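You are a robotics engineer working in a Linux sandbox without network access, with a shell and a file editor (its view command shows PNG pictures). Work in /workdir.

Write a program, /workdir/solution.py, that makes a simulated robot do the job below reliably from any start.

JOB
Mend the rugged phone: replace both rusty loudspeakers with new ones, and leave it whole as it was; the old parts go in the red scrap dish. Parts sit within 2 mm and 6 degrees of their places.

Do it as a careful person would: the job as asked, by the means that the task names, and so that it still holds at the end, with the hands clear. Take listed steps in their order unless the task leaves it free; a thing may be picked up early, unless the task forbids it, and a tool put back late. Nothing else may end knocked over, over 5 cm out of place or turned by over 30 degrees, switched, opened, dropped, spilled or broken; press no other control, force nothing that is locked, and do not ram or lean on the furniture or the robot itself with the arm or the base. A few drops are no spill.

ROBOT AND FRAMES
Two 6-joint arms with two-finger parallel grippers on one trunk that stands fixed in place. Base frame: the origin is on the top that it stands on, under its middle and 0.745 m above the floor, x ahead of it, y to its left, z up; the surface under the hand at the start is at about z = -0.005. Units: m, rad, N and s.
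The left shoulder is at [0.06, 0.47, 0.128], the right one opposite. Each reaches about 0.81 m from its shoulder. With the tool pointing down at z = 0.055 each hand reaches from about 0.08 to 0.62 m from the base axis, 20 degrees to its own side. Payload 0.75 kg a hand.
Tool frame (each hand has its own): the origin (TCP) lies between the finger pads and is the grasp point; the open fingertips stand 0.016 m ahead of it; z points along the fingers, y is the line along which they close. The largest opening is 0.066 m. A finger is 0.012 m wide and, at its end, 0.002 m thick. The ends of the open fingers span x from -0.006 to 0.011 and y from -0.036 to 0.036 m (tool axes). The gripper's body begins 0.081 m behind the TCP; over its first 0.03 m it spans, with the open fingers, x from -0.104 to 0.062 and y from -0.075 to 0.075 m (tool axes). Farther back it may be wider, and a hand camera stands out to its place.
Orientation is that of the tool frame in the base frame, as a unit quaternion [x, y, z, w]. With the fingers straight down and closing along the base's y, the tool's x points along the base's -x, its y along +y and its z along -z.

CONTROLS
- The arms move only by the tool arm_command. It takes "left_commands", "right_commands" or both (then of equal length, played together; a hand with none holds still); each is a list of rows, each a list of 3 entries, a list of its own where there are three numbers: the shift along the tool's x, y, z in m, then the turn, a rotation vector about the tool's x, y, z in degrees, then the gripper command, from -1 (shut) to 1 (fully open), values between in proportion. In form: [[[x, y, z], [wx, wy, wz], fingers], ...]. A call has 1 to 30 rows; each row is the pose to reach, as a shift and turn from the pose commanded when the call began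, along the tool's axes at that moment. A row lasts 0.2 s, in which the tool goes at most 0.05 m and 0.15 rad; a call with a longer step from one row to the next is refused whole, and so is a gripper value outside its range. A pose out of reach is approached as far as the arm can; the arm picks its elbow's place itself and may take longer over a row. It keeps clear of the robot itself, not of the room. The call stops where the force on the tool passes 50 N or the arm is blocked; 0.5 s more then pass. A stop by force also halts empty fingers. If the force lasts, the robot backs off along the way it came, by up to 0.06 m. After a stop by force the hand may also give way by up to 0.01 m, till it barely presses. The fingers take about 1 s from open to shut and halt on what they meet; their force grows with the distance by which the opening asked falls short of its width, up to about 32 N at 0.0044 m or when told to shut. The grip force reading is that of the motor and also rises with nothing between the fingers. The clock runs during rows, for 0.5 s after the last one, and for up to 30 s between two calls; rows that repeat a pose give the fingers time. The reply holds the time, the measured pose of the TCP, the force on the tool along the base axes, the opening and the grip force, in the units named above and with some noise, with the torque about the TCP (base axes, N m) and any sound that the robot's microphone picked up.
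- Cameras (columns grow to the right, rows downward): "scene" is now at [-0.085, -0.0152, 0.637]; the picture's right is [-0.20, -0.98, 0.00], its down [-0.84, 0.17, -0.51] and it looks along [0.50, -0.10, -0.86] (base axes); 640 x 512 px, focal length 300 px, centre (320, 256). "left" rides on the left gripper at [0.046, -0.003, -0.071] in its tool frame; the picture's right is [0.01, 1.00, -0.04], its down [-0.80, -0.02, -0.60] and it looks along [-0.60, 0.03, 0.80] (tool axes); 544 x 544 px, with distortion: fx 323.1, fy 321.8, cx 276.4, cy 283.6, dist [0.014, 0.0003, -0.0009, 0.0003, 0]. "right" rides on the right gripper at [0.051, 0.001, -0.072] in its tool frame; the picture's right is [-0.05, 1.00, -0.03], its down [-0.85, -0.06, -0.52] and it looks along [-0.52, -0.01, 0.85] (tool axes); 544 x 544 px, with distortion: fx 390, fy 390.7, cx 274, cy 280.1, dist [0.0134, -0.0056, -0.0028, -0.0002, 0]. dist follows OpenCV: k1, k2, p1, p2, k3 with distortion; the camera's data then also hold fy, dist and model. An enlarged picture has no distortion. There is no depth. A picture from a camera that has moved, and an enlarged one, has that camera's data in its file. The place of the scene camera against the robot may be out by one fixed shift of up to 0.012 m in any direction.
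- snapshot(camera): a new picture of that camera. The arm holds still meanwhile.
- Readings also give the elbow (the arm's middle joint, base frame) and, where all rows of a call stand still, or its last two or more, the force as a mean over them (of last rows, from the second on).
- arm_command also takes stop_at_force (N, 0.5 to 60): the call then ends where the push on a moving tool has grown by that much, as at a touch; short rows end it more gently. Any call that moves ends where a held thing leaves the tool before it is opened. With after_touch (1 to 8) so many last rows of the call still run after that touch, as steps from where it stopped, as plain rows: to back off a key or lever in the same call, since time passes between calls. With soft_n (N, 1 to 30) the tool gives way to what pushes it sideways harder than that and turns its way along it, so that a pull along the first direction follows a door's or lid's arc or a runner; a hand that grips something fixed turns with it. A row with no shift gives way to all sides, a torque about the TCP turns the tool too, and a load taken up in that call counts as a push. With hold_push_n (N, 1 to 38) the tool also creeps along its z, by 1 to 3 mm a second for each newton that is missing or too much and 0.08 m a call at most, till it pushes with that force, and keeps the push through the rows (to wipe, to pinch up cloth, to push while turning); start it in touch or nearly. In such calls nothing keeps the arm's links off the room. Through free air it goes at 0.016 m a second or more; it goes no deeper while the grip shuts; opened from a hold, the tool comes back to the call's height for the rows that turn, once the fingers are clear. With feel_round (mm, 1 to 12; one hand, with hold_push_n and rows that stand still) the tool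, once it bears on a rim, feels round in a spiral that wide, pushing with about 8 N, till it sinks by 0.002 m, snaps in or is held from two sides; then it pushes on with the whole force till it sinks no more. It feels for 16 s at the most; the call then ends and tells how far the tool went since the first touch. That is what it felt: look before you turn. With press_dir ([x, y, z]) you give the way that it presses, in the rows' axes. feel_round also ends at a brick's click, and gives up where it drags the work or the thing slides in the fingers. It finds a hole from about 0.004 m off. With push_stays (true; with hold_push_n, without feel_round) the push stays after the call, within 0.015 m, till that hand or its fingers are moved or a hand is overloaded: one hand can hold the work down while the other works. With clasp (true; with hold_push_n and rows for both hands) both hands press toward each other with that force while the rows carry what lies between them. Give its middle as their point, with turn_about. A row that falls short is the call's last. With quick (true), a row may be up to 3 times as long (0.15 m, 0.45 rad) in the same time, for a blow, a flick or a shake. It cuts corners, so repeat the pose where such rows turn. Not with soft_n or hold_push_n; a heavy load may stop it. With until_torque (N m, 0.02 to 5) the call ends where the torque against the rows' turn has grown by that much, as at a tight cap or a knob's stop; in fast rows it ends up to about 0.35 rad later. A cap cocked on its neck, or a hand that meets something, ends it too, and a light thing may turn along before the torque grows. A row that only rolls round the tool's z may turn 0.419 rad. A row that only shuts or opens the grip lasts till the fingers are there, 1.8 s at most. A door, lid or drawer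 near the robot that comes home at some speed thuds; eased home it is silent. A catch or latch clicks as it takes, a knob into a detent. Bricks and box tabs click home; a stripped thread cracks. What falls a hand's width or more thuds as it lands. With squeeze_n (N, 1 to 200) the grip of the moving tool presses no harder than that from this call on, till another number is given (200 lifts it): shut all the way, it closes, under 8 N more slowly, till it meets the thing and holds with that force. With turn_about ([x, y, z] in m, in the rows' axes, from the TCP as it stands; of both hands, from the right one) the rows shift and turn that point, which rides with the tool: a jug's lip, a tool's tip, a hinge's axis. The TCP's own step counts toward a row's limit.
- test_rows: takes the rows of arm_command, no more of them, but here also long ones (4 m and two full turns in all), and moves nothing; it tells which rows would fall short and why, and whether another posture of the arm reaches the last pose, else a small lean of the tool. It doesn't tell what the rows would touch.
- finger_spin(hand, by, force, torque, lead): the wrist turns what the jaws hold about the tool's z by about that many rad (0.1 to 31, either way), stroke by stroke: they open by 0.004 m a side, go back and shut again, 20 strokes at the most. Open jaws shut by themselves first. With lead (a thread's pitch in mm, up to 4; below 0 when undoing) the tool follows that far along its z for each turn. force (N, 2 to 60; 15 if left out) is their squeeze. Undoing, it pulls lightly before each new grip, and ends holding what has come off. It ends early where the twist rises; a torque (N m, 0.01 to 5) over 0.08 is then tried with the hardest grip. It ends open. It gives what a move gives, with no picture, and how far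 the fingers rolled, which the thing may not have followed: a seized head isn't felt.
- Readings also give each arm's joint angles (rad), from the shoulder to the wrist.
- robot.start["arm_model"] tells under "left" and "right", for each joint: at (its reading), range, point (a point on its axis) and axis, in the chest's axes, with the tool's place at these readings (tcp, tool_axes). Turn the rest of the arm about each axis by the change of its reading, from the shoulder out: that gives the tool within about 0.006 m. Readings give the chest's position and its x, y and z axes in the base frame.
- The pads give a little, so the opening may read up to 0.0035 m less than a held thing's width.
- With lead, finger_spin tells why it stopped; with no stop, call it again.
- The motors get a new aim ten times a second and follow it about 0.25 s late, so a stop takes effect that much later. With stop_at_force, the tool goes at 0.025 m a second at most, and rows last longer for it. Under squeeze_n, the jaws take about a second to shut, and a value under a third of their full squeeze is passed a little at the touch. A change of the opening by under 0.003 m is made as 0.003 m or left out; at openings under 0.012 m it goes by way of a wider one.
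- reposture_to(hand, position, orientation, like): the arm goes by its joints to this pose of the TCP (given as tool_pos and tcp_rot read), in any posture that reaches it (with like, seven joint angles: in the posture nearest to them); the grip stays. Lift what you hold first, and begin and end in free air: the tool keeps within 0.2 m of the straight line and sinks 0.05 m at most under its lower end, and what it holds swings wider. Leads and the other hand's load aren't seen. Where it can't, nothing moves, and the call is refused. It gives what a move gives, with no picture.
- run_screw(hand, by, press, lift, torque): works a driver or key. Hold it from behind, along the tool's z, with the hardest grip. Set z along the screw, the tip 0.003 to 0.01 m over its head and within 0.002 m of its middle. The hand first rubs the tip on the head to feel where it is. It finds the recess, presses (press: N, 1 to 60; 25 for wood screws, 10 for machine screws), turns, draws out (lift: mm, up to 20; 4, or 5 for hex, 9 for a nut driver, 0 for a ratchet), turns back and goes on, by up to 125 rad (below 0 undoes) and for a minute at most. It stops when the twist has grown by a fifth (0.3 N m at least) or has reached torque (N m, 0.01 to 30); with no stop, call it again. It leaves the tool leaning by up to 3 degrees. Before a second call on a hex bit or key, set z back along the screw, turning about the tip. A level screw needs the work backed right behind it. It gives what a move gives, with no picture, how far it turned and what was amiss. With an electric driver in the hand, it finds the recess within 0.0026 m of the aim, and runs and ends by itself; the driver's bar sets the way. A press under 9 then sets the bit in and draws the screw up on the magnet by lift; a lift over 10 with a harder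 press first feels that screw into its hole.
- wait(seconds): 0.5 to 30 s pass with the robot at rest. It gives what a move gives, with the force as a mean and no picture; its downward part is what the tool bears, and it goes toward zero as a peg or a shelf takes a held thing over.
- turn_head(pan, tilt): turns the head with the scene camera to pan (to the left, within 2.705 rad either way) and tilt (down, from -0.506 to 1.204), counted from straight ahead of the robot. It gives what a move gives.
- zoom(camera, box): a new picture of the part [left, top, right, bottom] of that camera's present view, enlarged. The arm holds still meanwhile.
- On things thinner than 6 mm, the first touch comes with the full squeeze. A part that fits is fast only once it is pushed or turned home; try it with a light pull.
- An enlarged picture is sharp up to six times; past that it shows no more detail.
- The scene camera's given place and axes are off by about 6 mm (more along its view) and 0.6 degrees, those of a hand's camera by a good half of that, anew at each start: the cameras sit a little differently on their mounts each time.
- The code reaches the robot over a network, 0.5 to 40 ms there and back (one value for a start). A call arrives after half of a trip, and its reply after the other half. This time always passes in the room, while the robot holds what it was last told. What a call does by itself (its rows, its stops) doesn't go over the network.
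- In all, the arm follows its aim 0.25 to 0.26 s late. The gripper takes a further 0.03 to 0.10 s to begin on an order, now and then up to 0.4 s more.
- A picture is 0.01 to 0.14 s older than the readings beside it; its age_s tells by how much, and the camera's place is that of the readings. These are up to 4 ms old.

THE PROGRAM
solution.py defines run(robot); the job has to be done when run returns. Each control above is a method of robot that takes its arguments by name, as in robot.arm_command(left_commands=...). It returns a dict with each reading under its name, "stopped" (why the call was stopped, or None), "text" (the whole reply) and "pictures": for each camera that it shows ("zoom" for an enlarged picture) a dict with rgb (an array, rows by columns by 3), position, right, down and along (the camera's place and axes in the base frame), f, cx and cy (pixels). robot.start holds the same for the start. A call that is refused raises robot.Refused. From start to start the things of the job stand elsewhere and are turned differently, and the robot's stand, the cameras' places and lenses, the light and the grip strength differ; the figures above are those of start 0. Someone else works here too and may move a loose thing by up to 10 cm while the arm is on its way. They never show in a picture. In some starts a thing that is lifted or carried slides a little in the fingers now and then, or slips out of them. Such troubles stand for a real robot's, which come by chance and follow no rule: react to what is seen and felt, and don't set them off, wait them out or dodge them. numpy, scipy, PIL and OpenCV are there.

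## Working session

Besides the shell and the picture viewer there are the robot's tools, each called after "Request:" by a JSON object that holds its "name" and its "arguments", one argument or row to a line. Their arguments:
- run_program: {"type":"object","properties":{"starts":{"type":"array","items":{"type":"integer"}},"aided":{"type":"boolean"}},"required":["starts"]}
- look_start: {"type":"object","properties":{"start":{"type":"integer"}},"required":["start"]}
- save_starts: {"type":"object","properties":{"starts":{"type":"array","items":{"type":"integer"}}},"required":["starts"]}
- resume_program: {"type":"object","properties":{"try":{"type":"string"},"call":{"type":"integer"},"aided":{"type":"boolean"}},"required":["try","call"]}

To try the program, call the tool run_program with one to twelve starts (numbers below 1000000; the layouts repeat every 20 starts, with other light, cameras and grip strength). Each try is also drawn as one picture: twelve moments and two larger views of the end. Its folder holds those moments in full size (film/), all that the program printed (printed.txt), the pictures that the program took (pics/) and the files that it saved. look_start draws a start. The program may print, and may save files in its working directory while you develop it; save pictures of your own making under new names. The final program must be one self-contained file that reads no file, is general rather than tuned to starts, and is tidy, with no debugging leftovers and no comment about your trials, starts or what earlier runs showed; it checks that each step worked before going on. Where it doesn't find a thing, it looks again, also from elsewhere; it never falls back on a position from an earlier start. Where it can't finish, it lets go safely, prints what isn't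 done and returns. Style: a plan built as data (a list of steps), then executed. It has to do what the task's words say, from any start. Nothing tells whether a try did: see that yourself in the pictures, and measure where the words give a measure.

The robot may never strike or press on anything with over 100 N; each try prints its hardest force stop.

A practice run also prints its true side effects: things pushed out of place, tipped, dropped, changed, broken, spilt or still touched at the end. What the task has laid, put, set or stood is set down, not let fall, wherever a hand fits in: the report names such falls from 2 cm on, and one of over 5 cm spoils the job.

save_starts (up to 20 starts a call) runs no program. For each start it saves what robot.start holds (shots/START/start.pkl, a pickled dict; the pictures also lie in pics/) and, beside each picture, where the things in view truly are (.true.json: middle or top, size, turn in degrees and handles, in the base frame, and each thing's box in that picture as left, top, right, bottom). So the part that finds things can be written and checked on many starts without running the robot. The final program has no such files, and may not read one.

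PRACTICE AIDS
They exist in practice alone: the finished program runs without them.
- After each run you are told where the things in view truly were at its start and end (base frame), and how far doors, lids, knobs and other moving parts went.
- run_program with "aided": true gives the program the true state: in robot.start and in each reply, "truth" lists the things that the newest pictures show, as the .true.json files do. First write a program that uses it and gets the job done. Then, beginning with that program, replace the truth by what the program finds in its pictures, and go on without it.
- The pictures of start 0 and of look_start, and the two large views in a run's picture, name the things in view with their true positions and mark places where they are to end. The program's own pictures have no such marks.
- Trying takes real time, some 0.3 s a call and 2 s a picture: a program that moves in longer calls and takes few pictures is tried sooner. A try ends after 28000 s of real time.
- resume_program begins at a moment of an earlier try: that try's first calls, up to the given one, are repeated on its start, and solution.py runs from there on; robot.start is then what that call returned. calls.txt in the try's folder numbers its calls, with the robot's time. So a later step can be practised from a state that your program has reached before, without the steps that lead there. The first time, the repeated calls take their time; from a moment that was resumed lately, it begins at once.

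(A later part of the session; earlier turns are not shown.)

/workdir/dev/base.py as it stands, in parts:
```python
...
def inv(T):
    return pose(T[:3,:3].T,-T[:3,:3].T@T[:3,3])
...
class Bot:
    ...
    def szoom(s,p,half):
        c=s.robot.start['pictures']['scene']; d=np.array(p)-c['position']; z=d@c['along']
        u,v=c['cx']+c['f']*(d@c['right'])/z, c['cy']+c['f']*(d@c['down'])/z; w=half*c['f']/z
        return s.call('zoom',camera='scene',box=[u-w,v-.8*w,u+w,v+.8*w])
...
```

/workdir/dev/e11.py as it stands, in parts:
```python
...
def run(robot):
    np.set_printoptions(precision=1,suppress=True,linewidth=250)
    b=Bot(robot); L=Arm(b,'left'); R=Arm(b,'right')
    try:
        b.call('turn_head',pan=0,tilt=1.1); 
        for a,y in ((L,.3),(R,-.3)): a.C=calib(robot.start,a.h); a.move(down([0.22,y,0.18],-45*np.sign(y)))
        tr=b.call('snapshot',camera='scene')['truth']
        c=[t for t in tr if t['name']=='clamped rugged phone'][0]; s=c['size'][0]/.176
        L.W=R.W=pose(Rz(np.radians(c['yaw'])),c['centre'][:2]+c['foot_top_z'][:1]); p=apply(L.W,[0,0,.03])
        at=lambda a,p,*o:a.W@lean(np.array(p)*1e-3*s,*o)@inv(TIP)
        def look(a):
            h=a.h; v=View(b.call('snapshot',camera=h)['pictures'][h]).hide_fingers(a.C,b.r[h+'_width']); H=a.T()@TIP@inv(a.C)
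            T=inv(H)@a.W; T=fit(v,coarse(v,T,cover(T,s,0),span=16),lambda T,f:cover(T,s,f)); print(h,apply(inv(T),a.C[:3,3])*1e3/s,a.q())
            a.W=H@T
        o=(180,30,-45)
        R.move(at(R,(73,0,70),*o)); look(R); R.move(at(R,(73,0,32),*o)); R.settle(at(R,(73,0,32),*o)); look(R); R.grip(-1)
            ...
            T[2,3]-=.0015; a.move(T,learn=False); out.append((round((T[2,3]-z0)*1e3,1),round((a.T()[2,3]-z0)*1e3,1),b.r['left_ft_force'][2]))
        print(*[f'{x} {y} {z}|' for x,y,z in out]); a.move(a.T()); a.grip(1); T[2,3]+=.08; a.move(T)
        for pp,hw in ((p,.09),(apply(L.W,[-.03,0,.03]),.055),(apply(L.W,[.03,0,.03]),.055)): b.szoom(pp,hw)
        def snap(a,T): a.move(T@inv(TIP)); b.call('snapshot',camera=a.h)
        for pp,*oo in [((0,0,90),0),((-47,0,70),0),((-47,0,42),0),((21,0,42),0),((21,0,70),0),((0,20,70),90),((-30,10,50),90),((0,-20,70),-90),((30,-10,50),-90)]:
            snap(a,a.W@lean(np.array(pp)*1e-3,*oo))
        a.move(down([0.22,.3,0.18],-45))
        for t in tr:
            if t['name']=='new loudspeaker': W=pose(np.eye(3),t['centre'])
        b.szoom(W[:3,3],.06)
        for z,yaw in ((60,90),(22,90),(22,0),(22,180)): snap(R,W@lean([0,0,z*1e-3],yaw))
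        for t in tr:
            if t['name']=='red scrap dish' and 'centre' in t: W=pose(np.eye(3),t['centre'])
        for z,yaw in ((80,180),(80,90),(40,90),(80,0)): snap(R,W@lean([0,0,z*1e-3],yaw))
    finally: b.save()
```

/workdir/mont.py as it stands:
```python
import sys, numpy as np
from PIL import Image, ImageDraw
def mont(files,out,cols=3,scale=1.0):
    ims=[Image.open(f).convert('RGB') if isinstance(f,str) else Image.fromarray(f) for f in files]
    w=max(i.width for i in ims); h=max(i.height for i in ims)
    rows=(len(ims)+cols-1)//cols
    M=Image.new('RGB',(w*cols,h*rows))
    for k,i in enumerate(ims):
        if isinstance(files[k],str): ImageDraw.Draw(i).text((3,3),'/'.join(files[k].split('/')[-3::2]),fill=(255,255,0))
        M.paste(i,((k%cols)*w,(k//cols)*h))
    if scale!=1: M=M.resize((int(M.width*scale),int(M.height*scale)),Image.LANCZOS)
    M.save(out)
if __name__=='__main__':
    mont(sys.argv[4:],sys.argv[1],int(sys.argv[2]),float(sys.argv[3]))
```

View /workdir/tmp/a.png

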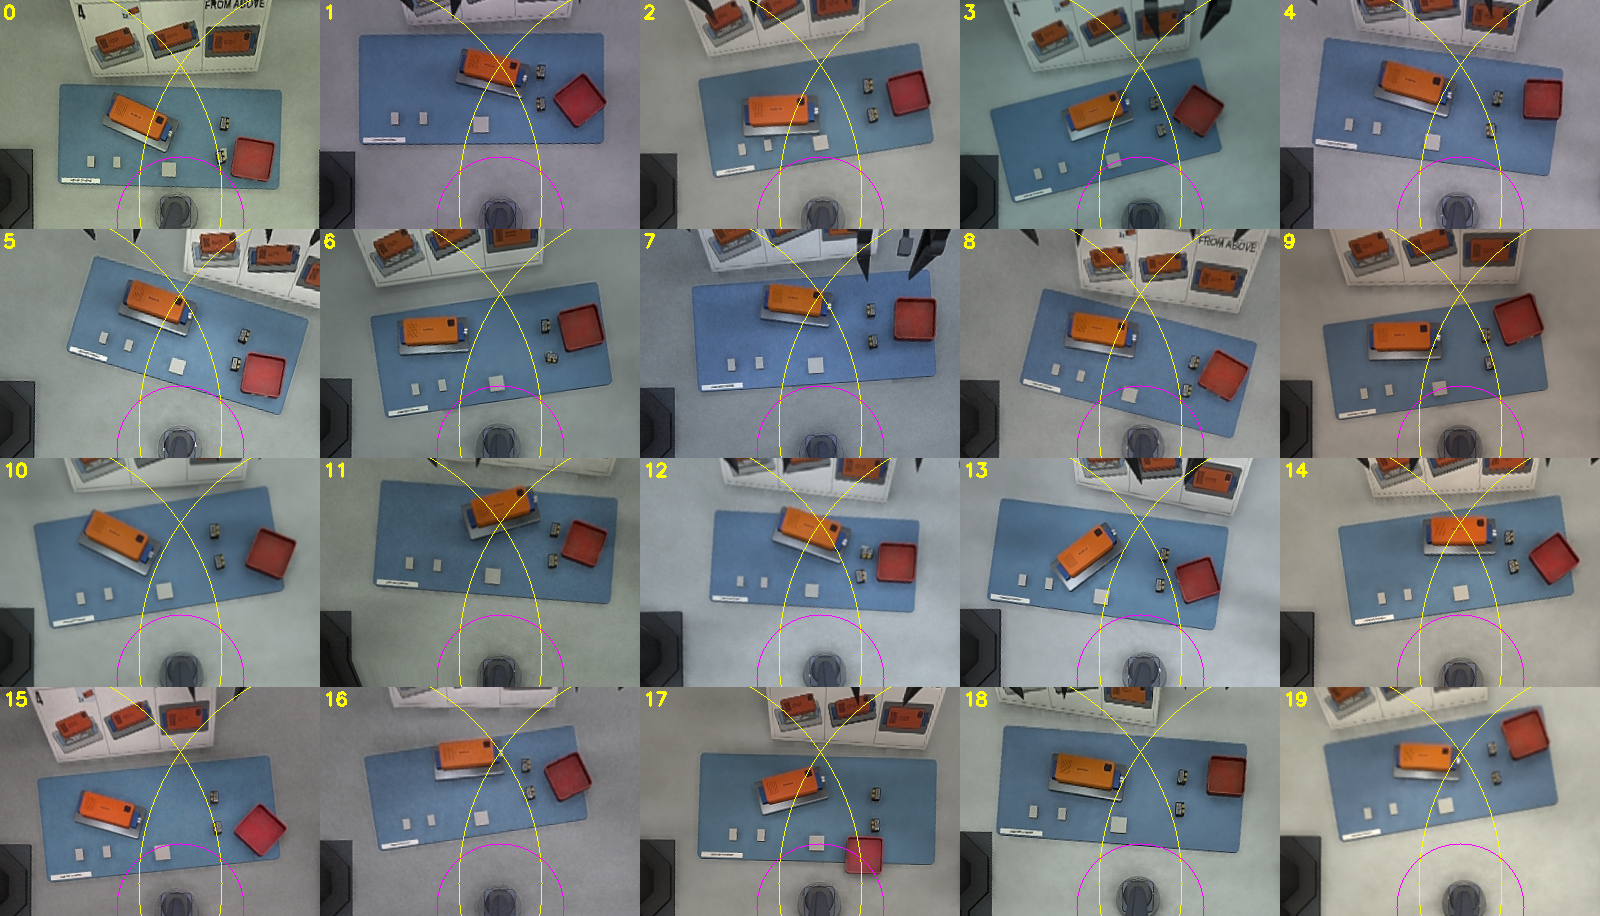

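```bash
cd /workdir && mkdir -p src && cat > src/a_head.py <<'EOF'
"""Replace both rusty loudspeakers of the rugged phone.

The scene camera finds the things; the hand cameras then measure each thing
against the fingertips, because the arms' own readings are off by millimetres.
A part that no single arm can carry all the way is laid down where the other
arm can take it.  Poses are 4x4 matrices in metres; the shapes, and places on
them, are given in millimetres at nominal size, and their angles in degrees.
"""
from collections import namedtuple
from itertools import product

import cv2
import numpy as np
from scipy.spatial.transform import Rotation


class Setback(Exception):
    """Something was not as expected; the step may be tried again."""


# ------------------------------------------------------------------ geometry

MM = 1e-3
UP = np.array([0.0, 0.0, 1.0])


def pose(rotation=np.eye(3), position=(0, 0, 0)):
    matrix = np.eye(4)
    matrix[:3, :3], matrix[:3, 3] = rotation, position
    return matrix


def inverse(T):
    return pose(T[:3, :3].T, -T[:3, :3].T @ T[:3, 3])


def apply(T, points):
    return np.asarray(points, float) @ T[:3, :3].T + T[:3, 3]


def turn(vector):
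    return cv2.Rodrigues(np.asarray(vector, float))[0]


def turn_vector(rotation):
    return Rotation.from_matrix(rotation).as_rotvec()


def nudge(x=0, y=0, z=0, about_x=0, about_y=0, about_z=0):
    """The pose for a shift in millimetres and a rotation vector in degrees."""
    return pose(turn(np.radians([about_x, about_y, about_z])), np.array([x, y, z]) * MM)


def difference(A, B):
    """The nudge that leads from pose A to pose B."""
    D = inverse(A) @ B
    return np.r_[D[:3, 3] / MM, np.degrees(turn_vector(D[:3, :3]))]


def raised(T, millimetres):
    return nudge(z=millimetres) @ T


def levelled(T):
    return pose(turn(UP * np.arctan2(T[1, 0], T[0, 0])), T[:3, 3])


def distance(A, B):
    """The level distance between two poses."""
    return np.linalg.norm(A[:2, 3] - B[:2, 3])


def stance(heading=0, lean=0, roll=0):
    """Fingers down, closing across the heading, the wrist leaning back from it."""
    return nudge(about_z=heading) @ nudge(about_y=180 - lean) @ nudge(about_z=roll)


EOF
cat > src/b_vision.py <<'EOF'
# -------------------------------------------------------------------- vision
# An edge is a row of a point, its tangent, its outward direction and a key:
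# the mix of red, green and blue that is greater inside the edge than outside.

DARK, LIGHT = (-1, -1, -1), (1, 1, 1)
RED, GREEN, BLUE, YELLOW = (2, -1, -1), (-1, 2, 0), (-1, 0, 1), (1, 1, -2)
WARM, NOT_RED = (1, 0, -1), (-1, 0, 0)


def straight(start, end, outward, key, count):
    """Edges spread along a straight line, short of its ends."""
    start, along = np.array(start, float), np.subtract(end, start)
    points = start + (np.arange(count)[:, None] + 0.8) / (count + 0.6) * along
    return np.c_[points, np.tile(np.r_[along / np.linalg.norm(along), outward, key], (count, 1))]


class View:
    """A picture with its camera; poses given to it are in the camera's frame."""

    def __init__(self, picture):
        self.image = cv2.GaussianBlur(np.asarray(picture["rgb"], np.float32), (0, 0), 0.7)
        axes = np.column_stack([picture["right"], picture["down"], picture["along"]])
        self.pose = pose(turn(turn_vector(axes)), picture["position"])
        self.focal = np.array([picture["f"], picture.get("fy", picture["f"])])
        self.centre = np.array([picture["cx"], picture["cy"]]) - 0.5
        self.distortion = picture.get("dist", np.zeros(5))
        self.clear = np.zeros(self.image.shape[:2], np.uint8)
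        self.clear[4:-4, 4:-4] = 1

    def project(self, points):
        depth = np.maximum(points[..., 2], MM)
        x, y = points[..., 0] / depth, points[..., 1] / depth
        k1, k2, p1, p2, k3 = self.distortion
        r2 = np.minimum(x * x + y * y, 2.5)
        gain = 1 + r2 * (k1 + r2 * (k2 + r2 * k3))
        bent = [x * gain + 2 * p1 * x * y + p2 * (r2 + 2 * x * x),
                y * gain + 2 * p2 * x * y + p1 * (r2 + 2 * y * y)]
        return np.stack(bent, -1) * self.focal + self.centre

    def sample(self, pixels):
        return cv2.remap(self.image, pixels.astype(np.float32), None, cv2.INTER_LINEAR,
                         borderMode=cv2.BORDER_REPLICATE)

    def shows(self, pixels):
        index = np.clip(pixels + 0.5, 0, np.array(self.clear.shape[::-1]) - 1).astype(int)
        return self.clear[index[..., 1], index[..., 0]] > 0

    def hide(self, corners):
        """Leave out the part of the picture that a convex body covers."""
        hull = cv2.convexHull(np.round(self.project(corners)).astype(np.int32))
        cv2.fillConvexPoly(self.clear, hull, 0)
        cv2.polylines(self.clear, [hull], True, 0, 7)

    def plan(self, T, half, cell):
        """The plane z = 0 of T as seen from above, and where the picture shows it."""
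        x, y = np.meshgrid(*(np.arange(-n, n + 1) * cell for n in half))
        pixels = self.project(apply(T, np.stack([x, y, 0 * x], -1)))
        return self.sample(pixels), self.shows(pixels)

    def trace(self, T, edges, reach):
        """For each edge: its pixel, its normal, how far off it is found, and its contrast."""
        pixels, ahead, outside = (self.project(apply(T, edges[:, :3] + 1e-4 * step))
                                  for step in (0, edges[:, 3:6], edges[:, 6:9]))
        along = (ahead - pixels) / (np.linalg.norm(ahead - pixels, axis=1)[:, None] + 1e-12)
        normal = along[:, ::-1] * [1, -1]
        normal *= np.where((normal * (outside - pixels)).sum(1) < 0, -1, 1)[:, None]
        steps = np.arange(-reach - 2, reach + 2.1, 0.5)
        probe = pixels[:, None] + steps[:, None] * normal[:, None]
        colours = sum(self.sample(probe + side * along[:, None]) for side in (-1.2, 0, 1.2)) / 3
        keys = edges[:, 9:] / np.linalg.norm(edges[:, 9:], axis=1)[:, None]
        profile = (colours * keys[:, None]).sum(-1)
        fall, steps = profile[:, :-4] - profile[:, 4:], steps[3:-3]
        before, middle, after = fall[:, :-2], fall[:, 1:-1], fall[:, 2:]
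        peaks = np.where((middle >= before) & (middle > after), middle, 0)
        best = np.arange(len(edges)), (peaks * np.exp(-0.5 * (steps / reach) ** 2)).argmax(1)
        bend = np.minimum(before[best] - 2 * middle[best] + after[best], -1e-6)
        offset = steps[best[1]] + np.clip(0.25 * (before[best] - after[best]) / bend, -0.5, 0.5)
        return pixels, normal, offset, peaks[best] * self.shows(pixels)

    def fit(self, guess, edges_at, doubt, reaches=(9, 6, 4, 3, 2, 2)):
        """Refine a pose on the edges in the picture; also give the share of them that agree.

        The doubt tells how far the guess may be off, as a nudge.
        """
        T, trust = guess, 1 / np.square(doubt)
        for reach in reaches:
            edges = edges_at(T, reach < 3)
            pixels, normal, offset, contrast = self.trace(T, edges, reach)
            slopes = np.array([((self.project(apply(T @ nudge(*step), edges[:, :3])) - pixels)
                                * normal).sum(1) / 0.01 for step in 0.01 * np.eye(6)]).T
            change, drift, found = np.zeros(6), difference(guess, T), contrast > 4
            for width in np.geomspace(reach, max(reach / 6, 0.4), 8):
                weighted = slopes.T * found / (1 + ((slopes @ change - offset) / width) ** 2)
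                change = np.linalg.solve(weighted @ slopes + np.diag(trust),
                                         weighted @ offset - trust * drift)
            T = T @ nudge(*change)
        agree = found & (np.abs(slopes @ change - offset) < 1)
        return T, agree.sum() / max(self.shows(pixels).sum(), len(edges) / 4)

    def spot(self, guess, shape, scale, span, headings, heights=(0,), count=3):
        """Match a shape's likeness round a guess; give (score, pose) for the best places."""
        cell, matches = shape.cell * scale * MM, []
        for heading, height in product(headings, heights):
            T = guess @ nudge(z=height, about_z=heading)
            likeness = shape.likeness(inverse(T)[:3, 3] / (scale * MM))
            room = int(span / cell)
            half = np.array(likeness.shape[1::-1]) // 2 + room
            plan, shown = self.plan(T @ nudge(z=shape.height * scale), half, cell)
            if not shown.any():
                continue
            plan[~shown] = plan[shown].mean(0)
            scores = cv2.matchTemplate(cv2.GaussianBlur(plan, (0, 0), 0.8), likeness,
                                       cv2.TM_CCOEFF_NORMED)
            for _ in range(count):
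                _, score, _, place = cv2.minMaxLoc(scores)
                matches.append((score, T @ nudge(*np.subtract(place, room) * cell / MM)))
                cv2.circle(scores, place, int(shape.half[0] / shape.cell), -1, -1)
        best = []
        for score, T in sorted(matches, key=lambda match: -match[0]):
            if len(best) < count and all(np.hypot(*difference(T, other)[:2]) > shape.half[0]
                                         for _, other in best):
                best.append((score, T))
        return best


class Face(namedtuple("Face", "x y z length width radius colour key wall chamfer fine",
                      defaults=(None, 0, 0, False))):
    """A level rectangle with round corners; with a wall it is the top of a block."""

    def rim(self):
        """The edges all round the face, in millimetres."""
        centre, inner = np.array(self[:3], float), np.array([self.length, self.width, 0]) / 2
        inner[:2] -= self.radius
        key, edges = self.key or DARK, []
        for out in np.array([(1, 0, 0), (0, 1, 0), (-1, 0, 0), (0, -1, 0)]):
            along = np.cross(UP, out)
            middle, half = centre + out * (inner + self.radius), along * inner
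            count = int(np.linalg.norm(half) ** 0.7)
            edges.append(straight(middle - half, middle + half, out, key, count))
            for angle in np.radians([20, 70] if self.radius > 2 else []):
                ray = out * np.cos(angle) + along * np.sin(angle)
                edges.append([np.r_[centre + (out + along) * inner + self.radius * ray,
                                    np.cross(UP, ray), ray, key]])
        return np.vstack(edges)

    def corners(self):
        return np.array([(self.x + i * self.length / 2, self.y + j * self.width / 2, self.z - drop)
                         for i, j, drop in product((-1, 1), (-1, 1), (0, self.wall))])

    def covers(self, points, eye):
        """Which of the points this block hides from the eye."""
        hidden = np.zeros(len(points), bool)
        for z in (self.z, self.z - self.wall / 2):
            share = (z - points[:, 2:]) / (eye[2] - points[:, 2:])
            crossing = np.abs((points + share * (eye - points))[:, :2] - (self.x, self.y))
            hidden |= ((crossing < (self.length / 2 + 0.5, self.width / 2 + 0.5)).all(1)
                       & (points[:, 2] < z - 0.5))
        return hidden


class Shape:
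    """A thing as faces from the bottom up, with its origin in the middle of its foot."""

    def __init__(self, faces, size, cell):
        self.faces, self.rims, self.cell = faces, [face.rim() for face in faces], cell
        self.half, self.height = np.array(size[:2]) / 2, size[2]
        self.block = Face(0, 0, size[2], size[0], size[1], 0, None, wall=size[2]).corners()

    def edges(self, T, scale, fine):
        """The edges that show when the thing stands at T before the camera, in metres."""
        eye, parts = inverse(T)[:3, 3] / (scale * MM), []
        for face, rim in zip(self.faces, self.rims):
            if face.key is None or (face.fine and not fine):
                continue
            profile = ((face.chamfer, 0), (0, face.chamfer), (0, face.wall))
            points = np.array([rim[:, :3] - inset * rim[:, 6:9] - drop * UP for inset, drop in profile])
            sight = np.arctan2(((points - eye) * rim[:, 6:9]).sum(-1), eye[2] - points[..., 2])
            points = points[sight.argmax(0), np.arange(len(rim))]
            shown = np.ones(len(rim), bool)
            for block in self.faces:
                if block.wall and block is not face:
                    shown &= ~block.covers(points, eye)
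            parts.append(np.c_[points * scale * MM, rim[:, 3:]][shown])
        return np.vstack(parts)

    def likeness(self, eye):
        """A small painting of the thing, as the eye sees it in the plane of its top."""
        half, fine = np.round(self.half / self.cell).astype(int) + 2, 4
        canvas = np.full((*(2 * half[::-1] + 1) * fine, 3), (100, 115, 135), np.uint8)
        for face in self.faces:
            rays = face.corners() - eye
            flat = eye[:2] + rays[:, :2] * (self.height - eye[2]) / rays[:, 2:]
            cells = ((flat / self.cell + half + 0.5) * fine).astype(np.int32)
            cv2.fillConvexPoly(canvas, cv2.convexHull(cells), face.colour)
        small = cv2.resize(canvas, None, fx=1 / fine, fy=1 / fine, interpolation=cv2.INTER_AREA)
        return cv2.GaussianBlur(small.astype(np.float32), (0, 0), 0.9)


EOF
cat > src/c_shapes.py <<'EOF'
# -------------------------------------------------------------------- shapes

BLACK, STEEL, SILVER, ORANGE = (45, 45, 48), (125, 125, 130), (160, 160, 165), (205, 105, 35)
COVER_Z = 24.8  # height of the phone's rim and floor over the foot of its holder


def cover_faces(z):
    bars = [Face(-53.2 + 4 * k, 0, z + 11.9, 1.8, 32.2, 0, (150, 75, 25), NOT_RED, fine=True)
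            for k in range(6)]
    return [Face(0, 0, z + 11.9, 128, 57.9, 7.3, ORANGE, WARM, 11.9, 1.6),
            Face(50, 13, z + 12.1, 17.1, 17.1, 4.3, BLACK, NOT_RED)] + bars


def speaker_faces(body, body_key, grille, grille_key, pad, pad_key, slot_key):
    slots = [Face(-3, y, 8.2, 7.6, 1, 0, BLACK, slot_key, fine=True) for y in range(-10, 11, 2)]
    pads = [Face(7.2, y, 8.1, 6, 7, 0, pad, pad_key) for y in (-6, 6)]
    return [Face(0, 0, 8, 20, 30, 2.5, body, body_key, 8, 0.6),
            Face(-3, 0, 8.1, 10, 24, 0, grille, grille_key)] + pads + slots


HOLDER = [Face(0, 0, 12, 176, 84, 6, STEEL, WARM, 12, 1),
          Face(-71, 0, 22, 14, 40, 0, (45, 85, 165), BLUE, 10),
          Face(71, 0, 22, 14, 40, 0, (45, 85, 165), BLUE, 10),
          Face(83, 0, 26, 9, 16, 0, SILVER, None, 14)]
INSIDE = [Face(0, 0, COVER_Z, 128, 58, 7, BLACK, DARK, 9),
          Face(0, 0, COVER_Z, 120, 50, 3.5, (110, 110, 112), None),
          Face(47.3, 0, 26, 22, 44, 0, (40, 90, 55), None),
          Face(39.7, 3.3, 27, 6, 31, 0, SILVER, LIGHT),
          Face(51, -4.2, 27, 10, 14, 0, SILVER, LIGHT),
          Face(50, 14, 30, 12, 12, 0, BLACK, None, 4),
          Face(-47.2, 0, 33, 20, 30, 0, (95, 80, 70), None, 8),
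          Face(21.2, 0, 33, 20, 30, 0, (95, 80, 70), None, 8),
          Face(-13, 0, 32.5, 38, 38, 2, SILVER, None, 8),
          Face(-13, 14.8, 32.6, 38, 4, 0, (220, 175, 30), YELLOW),
          Face(-13, -3, 32.6, 30, 22, 0, (65, 65, 68), DARK)]

SHUT_PHONE = Shape(HOLDER + [Face(0, 0, COVER_Z, 128, 58, 7, BLACK, None, 9)] + cover_faces(COVER_Z),
                   (176, 84, 36.7), 2.5)
OPEN_PHONE = Shape(HOLDER + INSIDE, (176, 84, 30), 2.0)
COVER = Shape(cover_faces(0), (128, 57.9, 11.9), 2.5)
NEW = Shape(speaker_faces(BLACK, DARK, (190, 190, 195), LIGHT, (200, 160, 70), YELLOW, DARK),
            (20, 30, 8), 1.3)
RUSTY = Shape(speaker_faces((130, 72, 40), WARM, (140, 78, 48), None, (100, 190, 150), GREEN, NOT_RED),
              (20, 30, 8), 1.3)
DISH = Shape([Face(0, 0, 15, 96, 96, 8, (165, 50, 50), RED, 15)], (96, 96, 15), 2.5)


EOF
cat > dev/env2.py <<'EOF'
import sys,glob,json,pickle,os,time; sys.path[:0]=['/workdir']
for f in sorted(glob.glob('/workdir/src/[a-y]_*.py')): exec(compile(open(f).read(),f,'exec'))
from mont import mont
np.set_printoptions(precision=2,suppress=True,linewidth=200)
def load(run,start='*'): return pickle.load(open(glob.glob(f'/workdir/runs/{run:03d}_start{start}')[0]+'/log.pkl','rb'))
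def pic(L,i): return list(L[i][2]['pictures'].values())[0]
def view(L,i):
    v=View(pic(L,i)); v.rgb=pic(L,i)['rgb']; return v
if os.path.exists('/workdir/tmp/a.png'): os.remove('/workdir/tmp/a.png')
def lastr(L,i):
    while 'left_tool_pos' not in L[i][2]: i-=1
    return L[i][2]
def truths(r,name): return [pose(turn(UP*np.radians(t['yaw'])),t['centre'][:2]+t['foot_top_z'][:1]) for t in r['truth'] if t['name']==name and 'centre' in t]
def overlay(v,T,E,k=2,crop=None,col=(0,255,0)):
    im=cv2.resize((255*(v.rgb/255.)**.7).astype(np.uint8),None,fx=k,fy=k,interpolation=cv2.INTER_CUBIC)
    uv,n,off,c=v.trace(T,E,2); sh=v.shows(uv)
    for p,o,cc in zip((uv[sh]+.5)*k-.5,off[sh],c[sh]):
        cv2.circle(im,(int(p[0]*8),int(p[1]*8)),10,col if abs(o)<1 and cc>4 else (255,0,255),-1,cv2.LINE_AA,3)
    if crop:
        c=np.clip(((uv[sh].min(0)+uv[sh].max(0))/2*k).astype(int)-crop//2,0,None) if sh.any() else (0,0); im=im[c[1]:c[1]+crop,c[0]:c[0]+crop]
    return np.ascontiguousarray(im)
EOF
cat > tmp/t.py <<'EOF'
exec(open('dev/env2.py').read())
ims=[]; out={}
def go(key,L,i,name,shape,s,k,crop,which=-1):
    v=view(L,i); tr=truths(L[i][2],name)
    if not tr: return
    for W in (tr if which is None else [tr[which]]):
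        G=inverse(v.pose)@W; t=time.time()
        sc,T=v.spot(G,shape,s,.025,(-8,-4,0,4,8),(-10,0,10),1)[0]
        T2,q=v.fit(T,lambda T,f:shape.edges(T,s,f),(10,10,10,4,4,10)); print(key,i,round(sc,2),round(q,2),difference(G,T2),difference(T,T2),round(time.time()-t,2))
        out.setdefault(key,[]).append((pic(L,i),T2,s,q)); ims.append(overlay(v,T2,shape.edges(T2,s,True),k,crop))
A=load(23,3); B=load(23,20)
for i in (95,97,99,101,105,110,112): go('open',A,i,'clamped rugged phone',OPEN_PHONE,.943,1,400)
for i in (77,83,85,87,91,96): go('open',B,i,'clamped rugged phone',OPEN_PHONE,1.0078,1,400)
for i in (101,105,107,110,112): go('rusty',A,i,'rusty loudspeaker',RUSTY,.943,3,400)
for i in (79,87,93,98): go('rusty',B,i,'rusty loudspeaker',RUSTY,1.0078,3,400)
for i in (116,118,120,123): go('new',A,i,'new loudspeaker',NEW,.943,3,400)
for i in (125,127,129,131): go('dish',A,i,'red scrap dish',DISH,.943,1,400)
pickle.dump(out,open('tmp/fits.pkl','wb'))
mont([ims[k] for k in (2,3,4,5,9,10,13,14,23,24,26,28)],'tmp/a.png',4,1)
EOF
python3 tmp/t.py
```

```text
open 95 0.59 0.74 [ 5.81 -8.17  0.62 -2.86 -1.8   4.63] [-0.43 -1.01  0.62 -2.92 -1.7   0.63] 0.07
open 97 0.63 0.77 [ 5.21 -2.93  0.9  -2.66 -2.06  4.99] [-2.55 -1.4   0.9  -2.73 -1.97  1.  ] 0.07
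open 99 0.6 0.73 [ 3.85 -0.65  0.81 -2.47 -1.92  5.27] [-1.86 -0.92  0.81 -2.54 -1.83  1.27] 0.07
open 101 0.5 0.59 [ 4.47 -6.92 -0.08 -2.77 -1.98  5.  ] [ 0.21 -1.56 -0.08 -2.84 -1.88  1.  ] 0.07
open 105 0.58 0.83 [ 4.09 -8.56  2.62 -3.06 -1.35  4.95] [-0.29 -1.28  2.62 -3.11 -1.25  0.95] 0.07
open 110 0.61 0.65 [  5.13 -11.39   0.25  -3.49  -1.62   4.9 ] [ 0.55 -2.29  0.25 -3.54 -1.5   0.9 ] 0.07
open 112 0.48 0.63 [  5.94 -12.88  -0.66  -4.02  -1.74   4.9 ] [ 1.26 -1.95 -0.66 -4.07 -1.6   0.91] 0.07
open 77 0.34 0.55 [-4.13  1.29  5.61 -3.53  0.85  1.25] [ 4.04 -6.49  5.61 -3.5   0.97 -2.75] 0.06
open 83 0.64 0.76 [-7.16  4.75 -0.52 -1.4   0.55  0.2 ] [-1.11 -1.3  -0.52 -1.4   0.55  0.2 ] 0.07
open 85 0.58 0.8 [-6.84  5.31 -0.66 -1.41  0.73  0.17] [-0.79 -0.74 -0.66 -1.41  0.73  0.17] 0.07
open 87 0.51 0.67 [-8.14  6.26  0.36 -1.31  0.78  0.17] [-2.09  0.21  0.36 -1.31  0.78  0.17] 0.07
open 91 0.59 0.68 [-13.93   2.08   1.08  -0.94   1.06   0.2 ] [ 0.18  0.06  1.08 -0.94  1.06  0.2 ] 0.07
open 96 0.45 0.76 [-7.07 -3.82 -0.25 -1.48  1.78  0.06] [-1.02  0.21 -0.25 -1.48  1.78  0.06] 0.07
rusty 101 0.57 0.92 [-2.9   3.24  1.54  1.63  2.73  6.32] [ 1.25  1.16  1.54  1.81  2.61 -1.68] 0.04
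rusty 105 0.76 0.95 [-2.66  4.64  3.    1.13  2.36  5.99] [ 0.12 -0.09  3.    1.21  2.32  1.99] 0.04
rusty 107 0.54 0.85 [-0.93  0.52  1.95  0.66  2.26  6.41] [-2.12 -1.86 -8.05  0.73  2.23  2.41] 0.04
rusty 110 0.64 0.86 [-3.45  7.48  1.47  2.54  1.43  5.77] [-2.38  4.21 -8.53  2.63  1.25 -2.23] 0.04
rusty 112 0.72 0.88 [-4.32  9.16  0.01  3.94  1.54  5.61] [ 1.23 -5.27 10.01  3.99  1.4   1.61] 0.04
rusty 79 0.35 0.23 [-12.22 -13.75  -3.11  -0.3    1.11  -1.49] [-1.02 -0.91 -3.11 -0.38  1.09  6.51] 0.04
rusty 87 0.57 0.88 [ 7.43 -7.4   0.35  1.14  0.22  0.08] [0.88 0.46 0.35 1.14 0.22 0.08] 0.04
rusty 93 0.46 0.81 [12.73 -2.96  0.13  1.01  0.34 -0.01] [ 0.94 -0.34  0.13  1.01  0.34 -0.01] 0.04
rusty 98 0.58 0.9 [ 7.82  2.38 -0.75  1.31 -4.03 -0.11] [ 2.58  1.07 -0.75  1.31 -4.03 -0.11] 0.04
new 116 0.73 0.99 [-2.38  6.67  0.48  2.54  1.49  0.66] [0.07 0.54 0.48 2.54 1.49 0.66] 0.04
new 118 0.78 0.99 [-3.61  4.81  0.46  2.9   0.71  0.89] [ 0.07 -0.09  0.46  2.9   0.71  0.89] 0.04
new 120 0.81 0.96 [-0.32  2.66  0.    3.5  -1.05  0.84] [-0.32  0.21  0.    3.5  -1.05  0.84] 0.04
new 123 0.8 0.91 [-5.49  1.86  0.11  1.07 -0.48  1.08] [ 0.64  0.63  0.11  1.07 -0.48  1.08] 0.04
dish 125 0.64 0.89 [-6.29  4.86 10.79  2.72  0.68  0.13] [0.78 0.15 0.79 2.72 0.68 0.13] 0.03
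dish 127 0.67 0.89 [-3.41  6.87 10.64  2.3   0.61  0.15] [ 1.3  -0.2   0.64  2.3   0.61  0.15] 0.03
dish 129 0.63 0.84 [-2.58  4.65  8.4   2.16  0.57  0.47] [-0.22 -0.07 -1.6   2.16  0.57  0.47] 0.03
dish 131 0.66 0.9 [-0.94  3.96 10.53  2.17  1.01  0.15] [ 1.41 -0.75  0.53  2.17  1.01  0.15] 0.03
```

View /workdir/tmp/a.png

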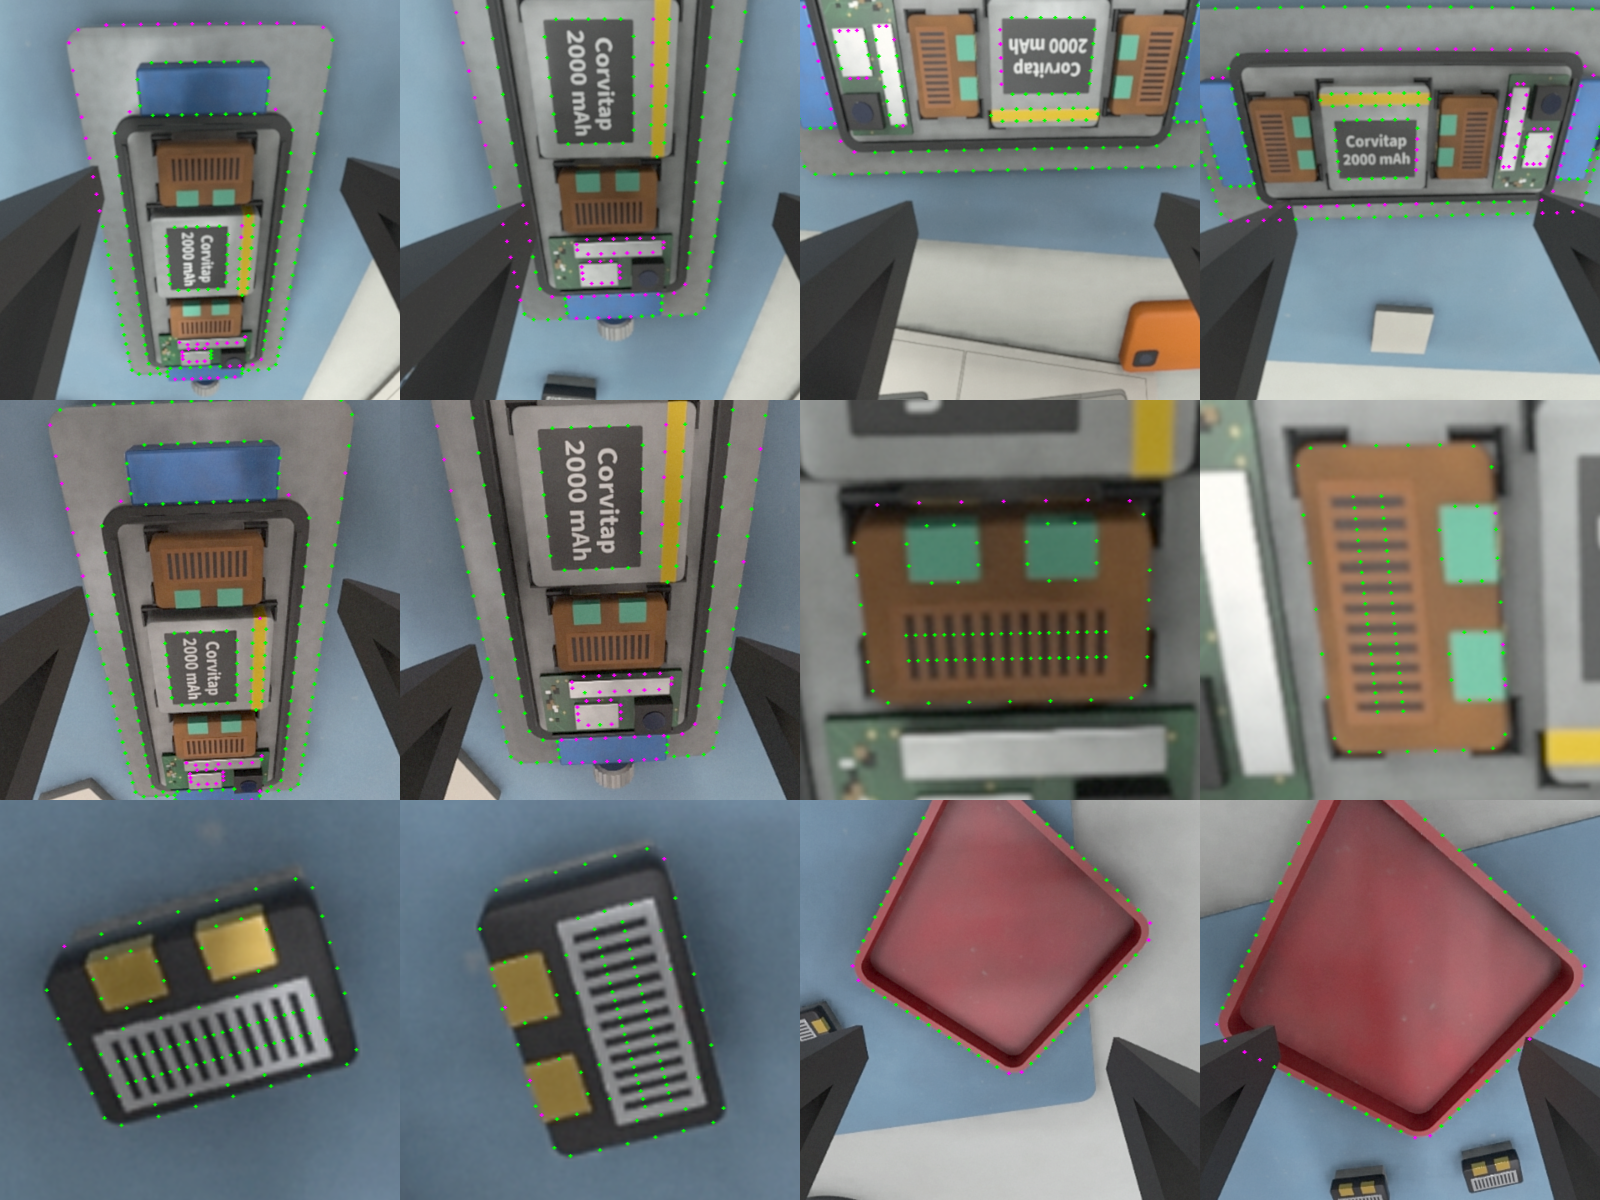

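```bash
cd /workdir && cat > dev/bundle.py <<'EOF'
def bundle(P,free,make,obs,iters=(3,2,2,2),prior=.3):
    """P: dict of params; make(P)->dict of shapes; obs: list of [key,view,T,s]"""
    P=dict(P); P0=dict(P); n=len(free)
    for reach in iters:
        S=make(P); Sd=[make({**P,k:P[k]+1e-4}) for k in free]; Js=[]; rs=[]
        for j,(key,v,T,s) in enumerate(obs):
            E=S[key].edges(T,s,True); uv,nn,off,c=v.trace(T,E,reach); ok=c>6; J=np.zeros((len(E),n+6*len(obs)))
            d=lambda T,E:((v.project(apply(T,E[:,:3]))-uv)*nn).sum(1)/1e-4
            for k in range(n):
                E2=Sd[k][key].edges(T,s,True)
                if len(E2)==len(E): J[:,k]=np.clip(d(T,E2),-20,20)
            for k in range(6): J[:,n+6*j+k]=d(T@nudge(*np.eye(6)[k]*1e-4),E)
            Js.append(J[ok]); rs.append(off[ok])
        J=np.vstack(Js); r=np.concatenate(rs); dx=np.zeros(J.shape[1]); pr=np.r_[[prior]*n,[1e-3]*6*len(obs)]; dr=np.r_[[P[k]-P0[k] for k in free],[0]*6*len(obs)]
        for w in (2,1,.6,.4,.3,.3):
            Wt=J.T/(1+((J@dx-r)/w)**2); H=Wt@J+np.diag(pr); dx=np.linalg.solve(H,Wt@r-pr*dr)
        for k in range(n): P[free[k]]+=dx[k]
        for j,o in enumerate(obs): o[2]=o[2]@nudge(*dx[n+6*j:n+6*j+6])
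        e=np.abs(J@dx-r); print('n',len(r),'median',np.median(e).round(3),'in1',(e<1).mean().round(3))
    sd=.3*np.sqrt(np.diag(np.linalg.inv(H))); print(' '.join(f'{k}={P[k]:.2f}({sd[i]:.2f})' for i,k in enumerate(free)))
    return P
EOF
cat > tmp/b1.py <<'EOF'
exec(open('dev/env2.py').read()); exec(open('dev/bundle.py').read())
F=pickle.load(open('tmp/fits.pkl','rb'))
P=dict(pz=12,pl=176,pw=84,pr=6,pwall=12,jx=71,jz=22,jw=40,jwall=10,rr=7,rwall=9,rc=.3,rw=58,ax=39.7,ay=3.3,az=27,al=6,aw=31,bx=51,by=-4.2,bz=27,bl=10,bw=14,
 gx=47.3,gz=26,gl=22,gw=44,yy=14.8,yz=32.6,yl=38,yw=4,lx=-13,ly=-3,lz=32.6,ll=30,lw=22,s1=-47.2,s2=21.2,sz=25,sh=8,sl=20,sw=30,sr=2.5,sc=.6,kx=-3,kz=8.2,kw=1,kp=2,dx=7.2,dy=6,dz=8.1,dl=6,dw=7,fl=10,fw=24,fz=8.1,cz=24.8,ch=11.9,cl=128,cw=57.9,qx=50,qy=13,qz=12.1)
def make(P):
    g=type('g',(),P)
    def sp(x,k,z,new):
        return [Face(x,0,z+g.sh,g.sl,g.sw,g.sr,BLACK,DARK if new else WARM,g.sh,g.sc),Face(x+k*g.kx,0,z+g.fz,g.fl,g.fw,0,BLACK,LIGHT if new else None)]+[Face(x+k*g.dx,y*g.dy,z+g.dz,g.dl,g.dw,0,BLACK,YELLOW if new else GREEN) for y in(-1,1)]+[Face(x+k*g.kx,y*g.kp,z+g.kz,7.6,g.kw,0,BLACK,DARK if new else NOT_RED) for y in range(-5,6)]
    H=[Face(0,0,g.pz,g.pl,g.pw,g.pr,STEEL,WARM,g.pwall,1)]+[Face(k*g.jx,0,g.jz,14,g.jw,0,STEEL,BLUE,g.jwall) for k in(-1,1)]+[HOLDER[3]]
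    I=[Face(0,0,24.8,128,g.rw,g.rr,BLACK,DARK,g.rwall,g.rc),Face(g.gx,0,g.gz,g.gl,g.gw,0,BLACK,(-1,1,-.5)),Face(g.ax,g.ay,g.az,g.al,g.aw,0,SILVER,LIGHT),Face(g.bx,g.by,g.bz,g.bl,g.bw,0,SILVER,LIGHT),INSIDE[5],INSIDE[8],Face(g.lx,g.yy,g.yz,g.yl,g.yw,0,BLACK,YELLOW),Face(g.lx,g.ly,g.lz,g.ll,g.lw,0,BLACK,DARK)]
    C=cover_faces(g.cz+g.ch-11.9); C[0]=C[0]._replace(wall=g.ch,length=g.cl,width=g.cw); C[1]=C[1]._replace(x=g.qx,y=g.qy,z=g.cz+g.qz)
    return dict(open=Shape(H+I+sp(g.s1,1,g.sz,0)+sp(g.s2,-1,g.sz,0),(1,1,1),1),new=Shape(sp(0,1,0,1),(1,1,1),1),shut=Shape(H+[I[0]._replace(key=None)]+C,(1,1,1),1))
obs=[[k,View(p),T,s] for k in('open','new') for p,T,s,q in F[k]]
for run,st,s in((23,3,.943),(23,20,1.0078),(21,6,.966),(18,4,1.074),(18,2,1.062)):
    L=load(run,st); idx=[i for i,l in enumerate(L) if l[0]=='snapshot' and l[1]['camera']!='scene'][:3 if run>18 else 1]
    for i,key,sh in [(i,'shut',SHUT_PHONE) for i in idx]+([(-2,'open',OPEN_PHONE),(-1,'open',OPEN_PHONE)] if run==18 else []):
        v=view(L,i); G=inverse(v.pose)@truths(L[i][2],'clamped rugged phone')[0]; sc,T=v.spot(G,sh,s,.025,(-8,-4,0,4,8),(-10,0,10),1)[0]
        T,q=v.fit(T,lambda T,f:sh.edges(T,s,f),(10,10,10,4,4,10),(14,9,6,4,3,2,2)); print((round(sc,2),round(float(q),2)),end=' ')
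        if q>.5: obs.append([key,v,T,s])
print()
P=bundle(P,list(P),make,obs,(4,3,2,2,2)); pickle.dump((P,obs),open('tmp/b1.pkl','wb'))
EOF
time python3 tmp/b1.py
```

```text
(0.82, 0.6) (0.55, 0.45) (0.76, 0.99) (0.67, 0.61) (0.51, 0.47) (0.81, 0.99) (0.67, 0.62) (0.47, 0.25) (0.75, 0.54) (0.78, 0.93) (0.72, 0.59) (0.57, 0.56) (0.74, 0.27) (0.73, 0.7) (0.54, 0.63) 
n 6661 median 0.125 in1 0.932
n 6009 median 0.118 in1 0.948
n 6499 median 0.114 in1 0.962
n 5935 median 0.114 in1 0.96
n 6485 median 0.111 in1 0.963
pz=12.07(0.13) pl=175.89(0.06) pw=84.14(0.04) pr=6.22(0.07) pwall=12.83(0.09) jx=70.66(0.03) jz=23.04(0.12) jw=39.39(0.04) jwall=11.32(0.09) rr=7.17(0.06) rwall=7.89(0.13) rc=0.82(0.13) rw=58.00(0.02) ax=39.95(0.02) ay=2.52(0.02) az=28.73(0.12) al=5.87(0.02) aw=30.93(0.03) bx=50.95(0.02) by=-5.01(0.01) bz=28.52(0.12) bl=9.90(0.03) bw=13.90(0.03) gx=46.86(0.02) gz=25.13(0.13) gl=22.37(0.03) gw=44.66(0.03) yy=15.00(0.01) yz=31.83(0.12) yl=38.42(0.05) yw=3.78(0.01) lx=-13.08(0.02) ly=-3.02(0.01) lz=31.85(0.12) ll=29.89(0.02) lw=21.89(0.02) s1=-47.05(0.02) s2=20.94(0.02) sz=25.46(0.14) sh=7.27(0.21) sl=20.00(0.03) sw=29.98(0.02) sr=2.14(0.04) sc=0.69(0.21) kx=-3.04(0.03) kz=7.08(0.07) kw=1.01(0.01) kp=2.01(0.00) dx=7.28(0.01) dy=6.01(0.01) dz=6.92(0.07) dl=5.69(0.01) dw=7.14(0.01) fl=10.21(0.04) fw=24.22(0.05) fz=7.04(0.09) cz=23.73(0.15) ch=12.85(0.12) cl=128.34(0.14) cw=57.87(0.04) qx=50.23(0.05) qy=13.09(0.03) qz=12.79(0.09)
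real	0m57.831s
user	0m58.301s
sys	0m0.424s
```

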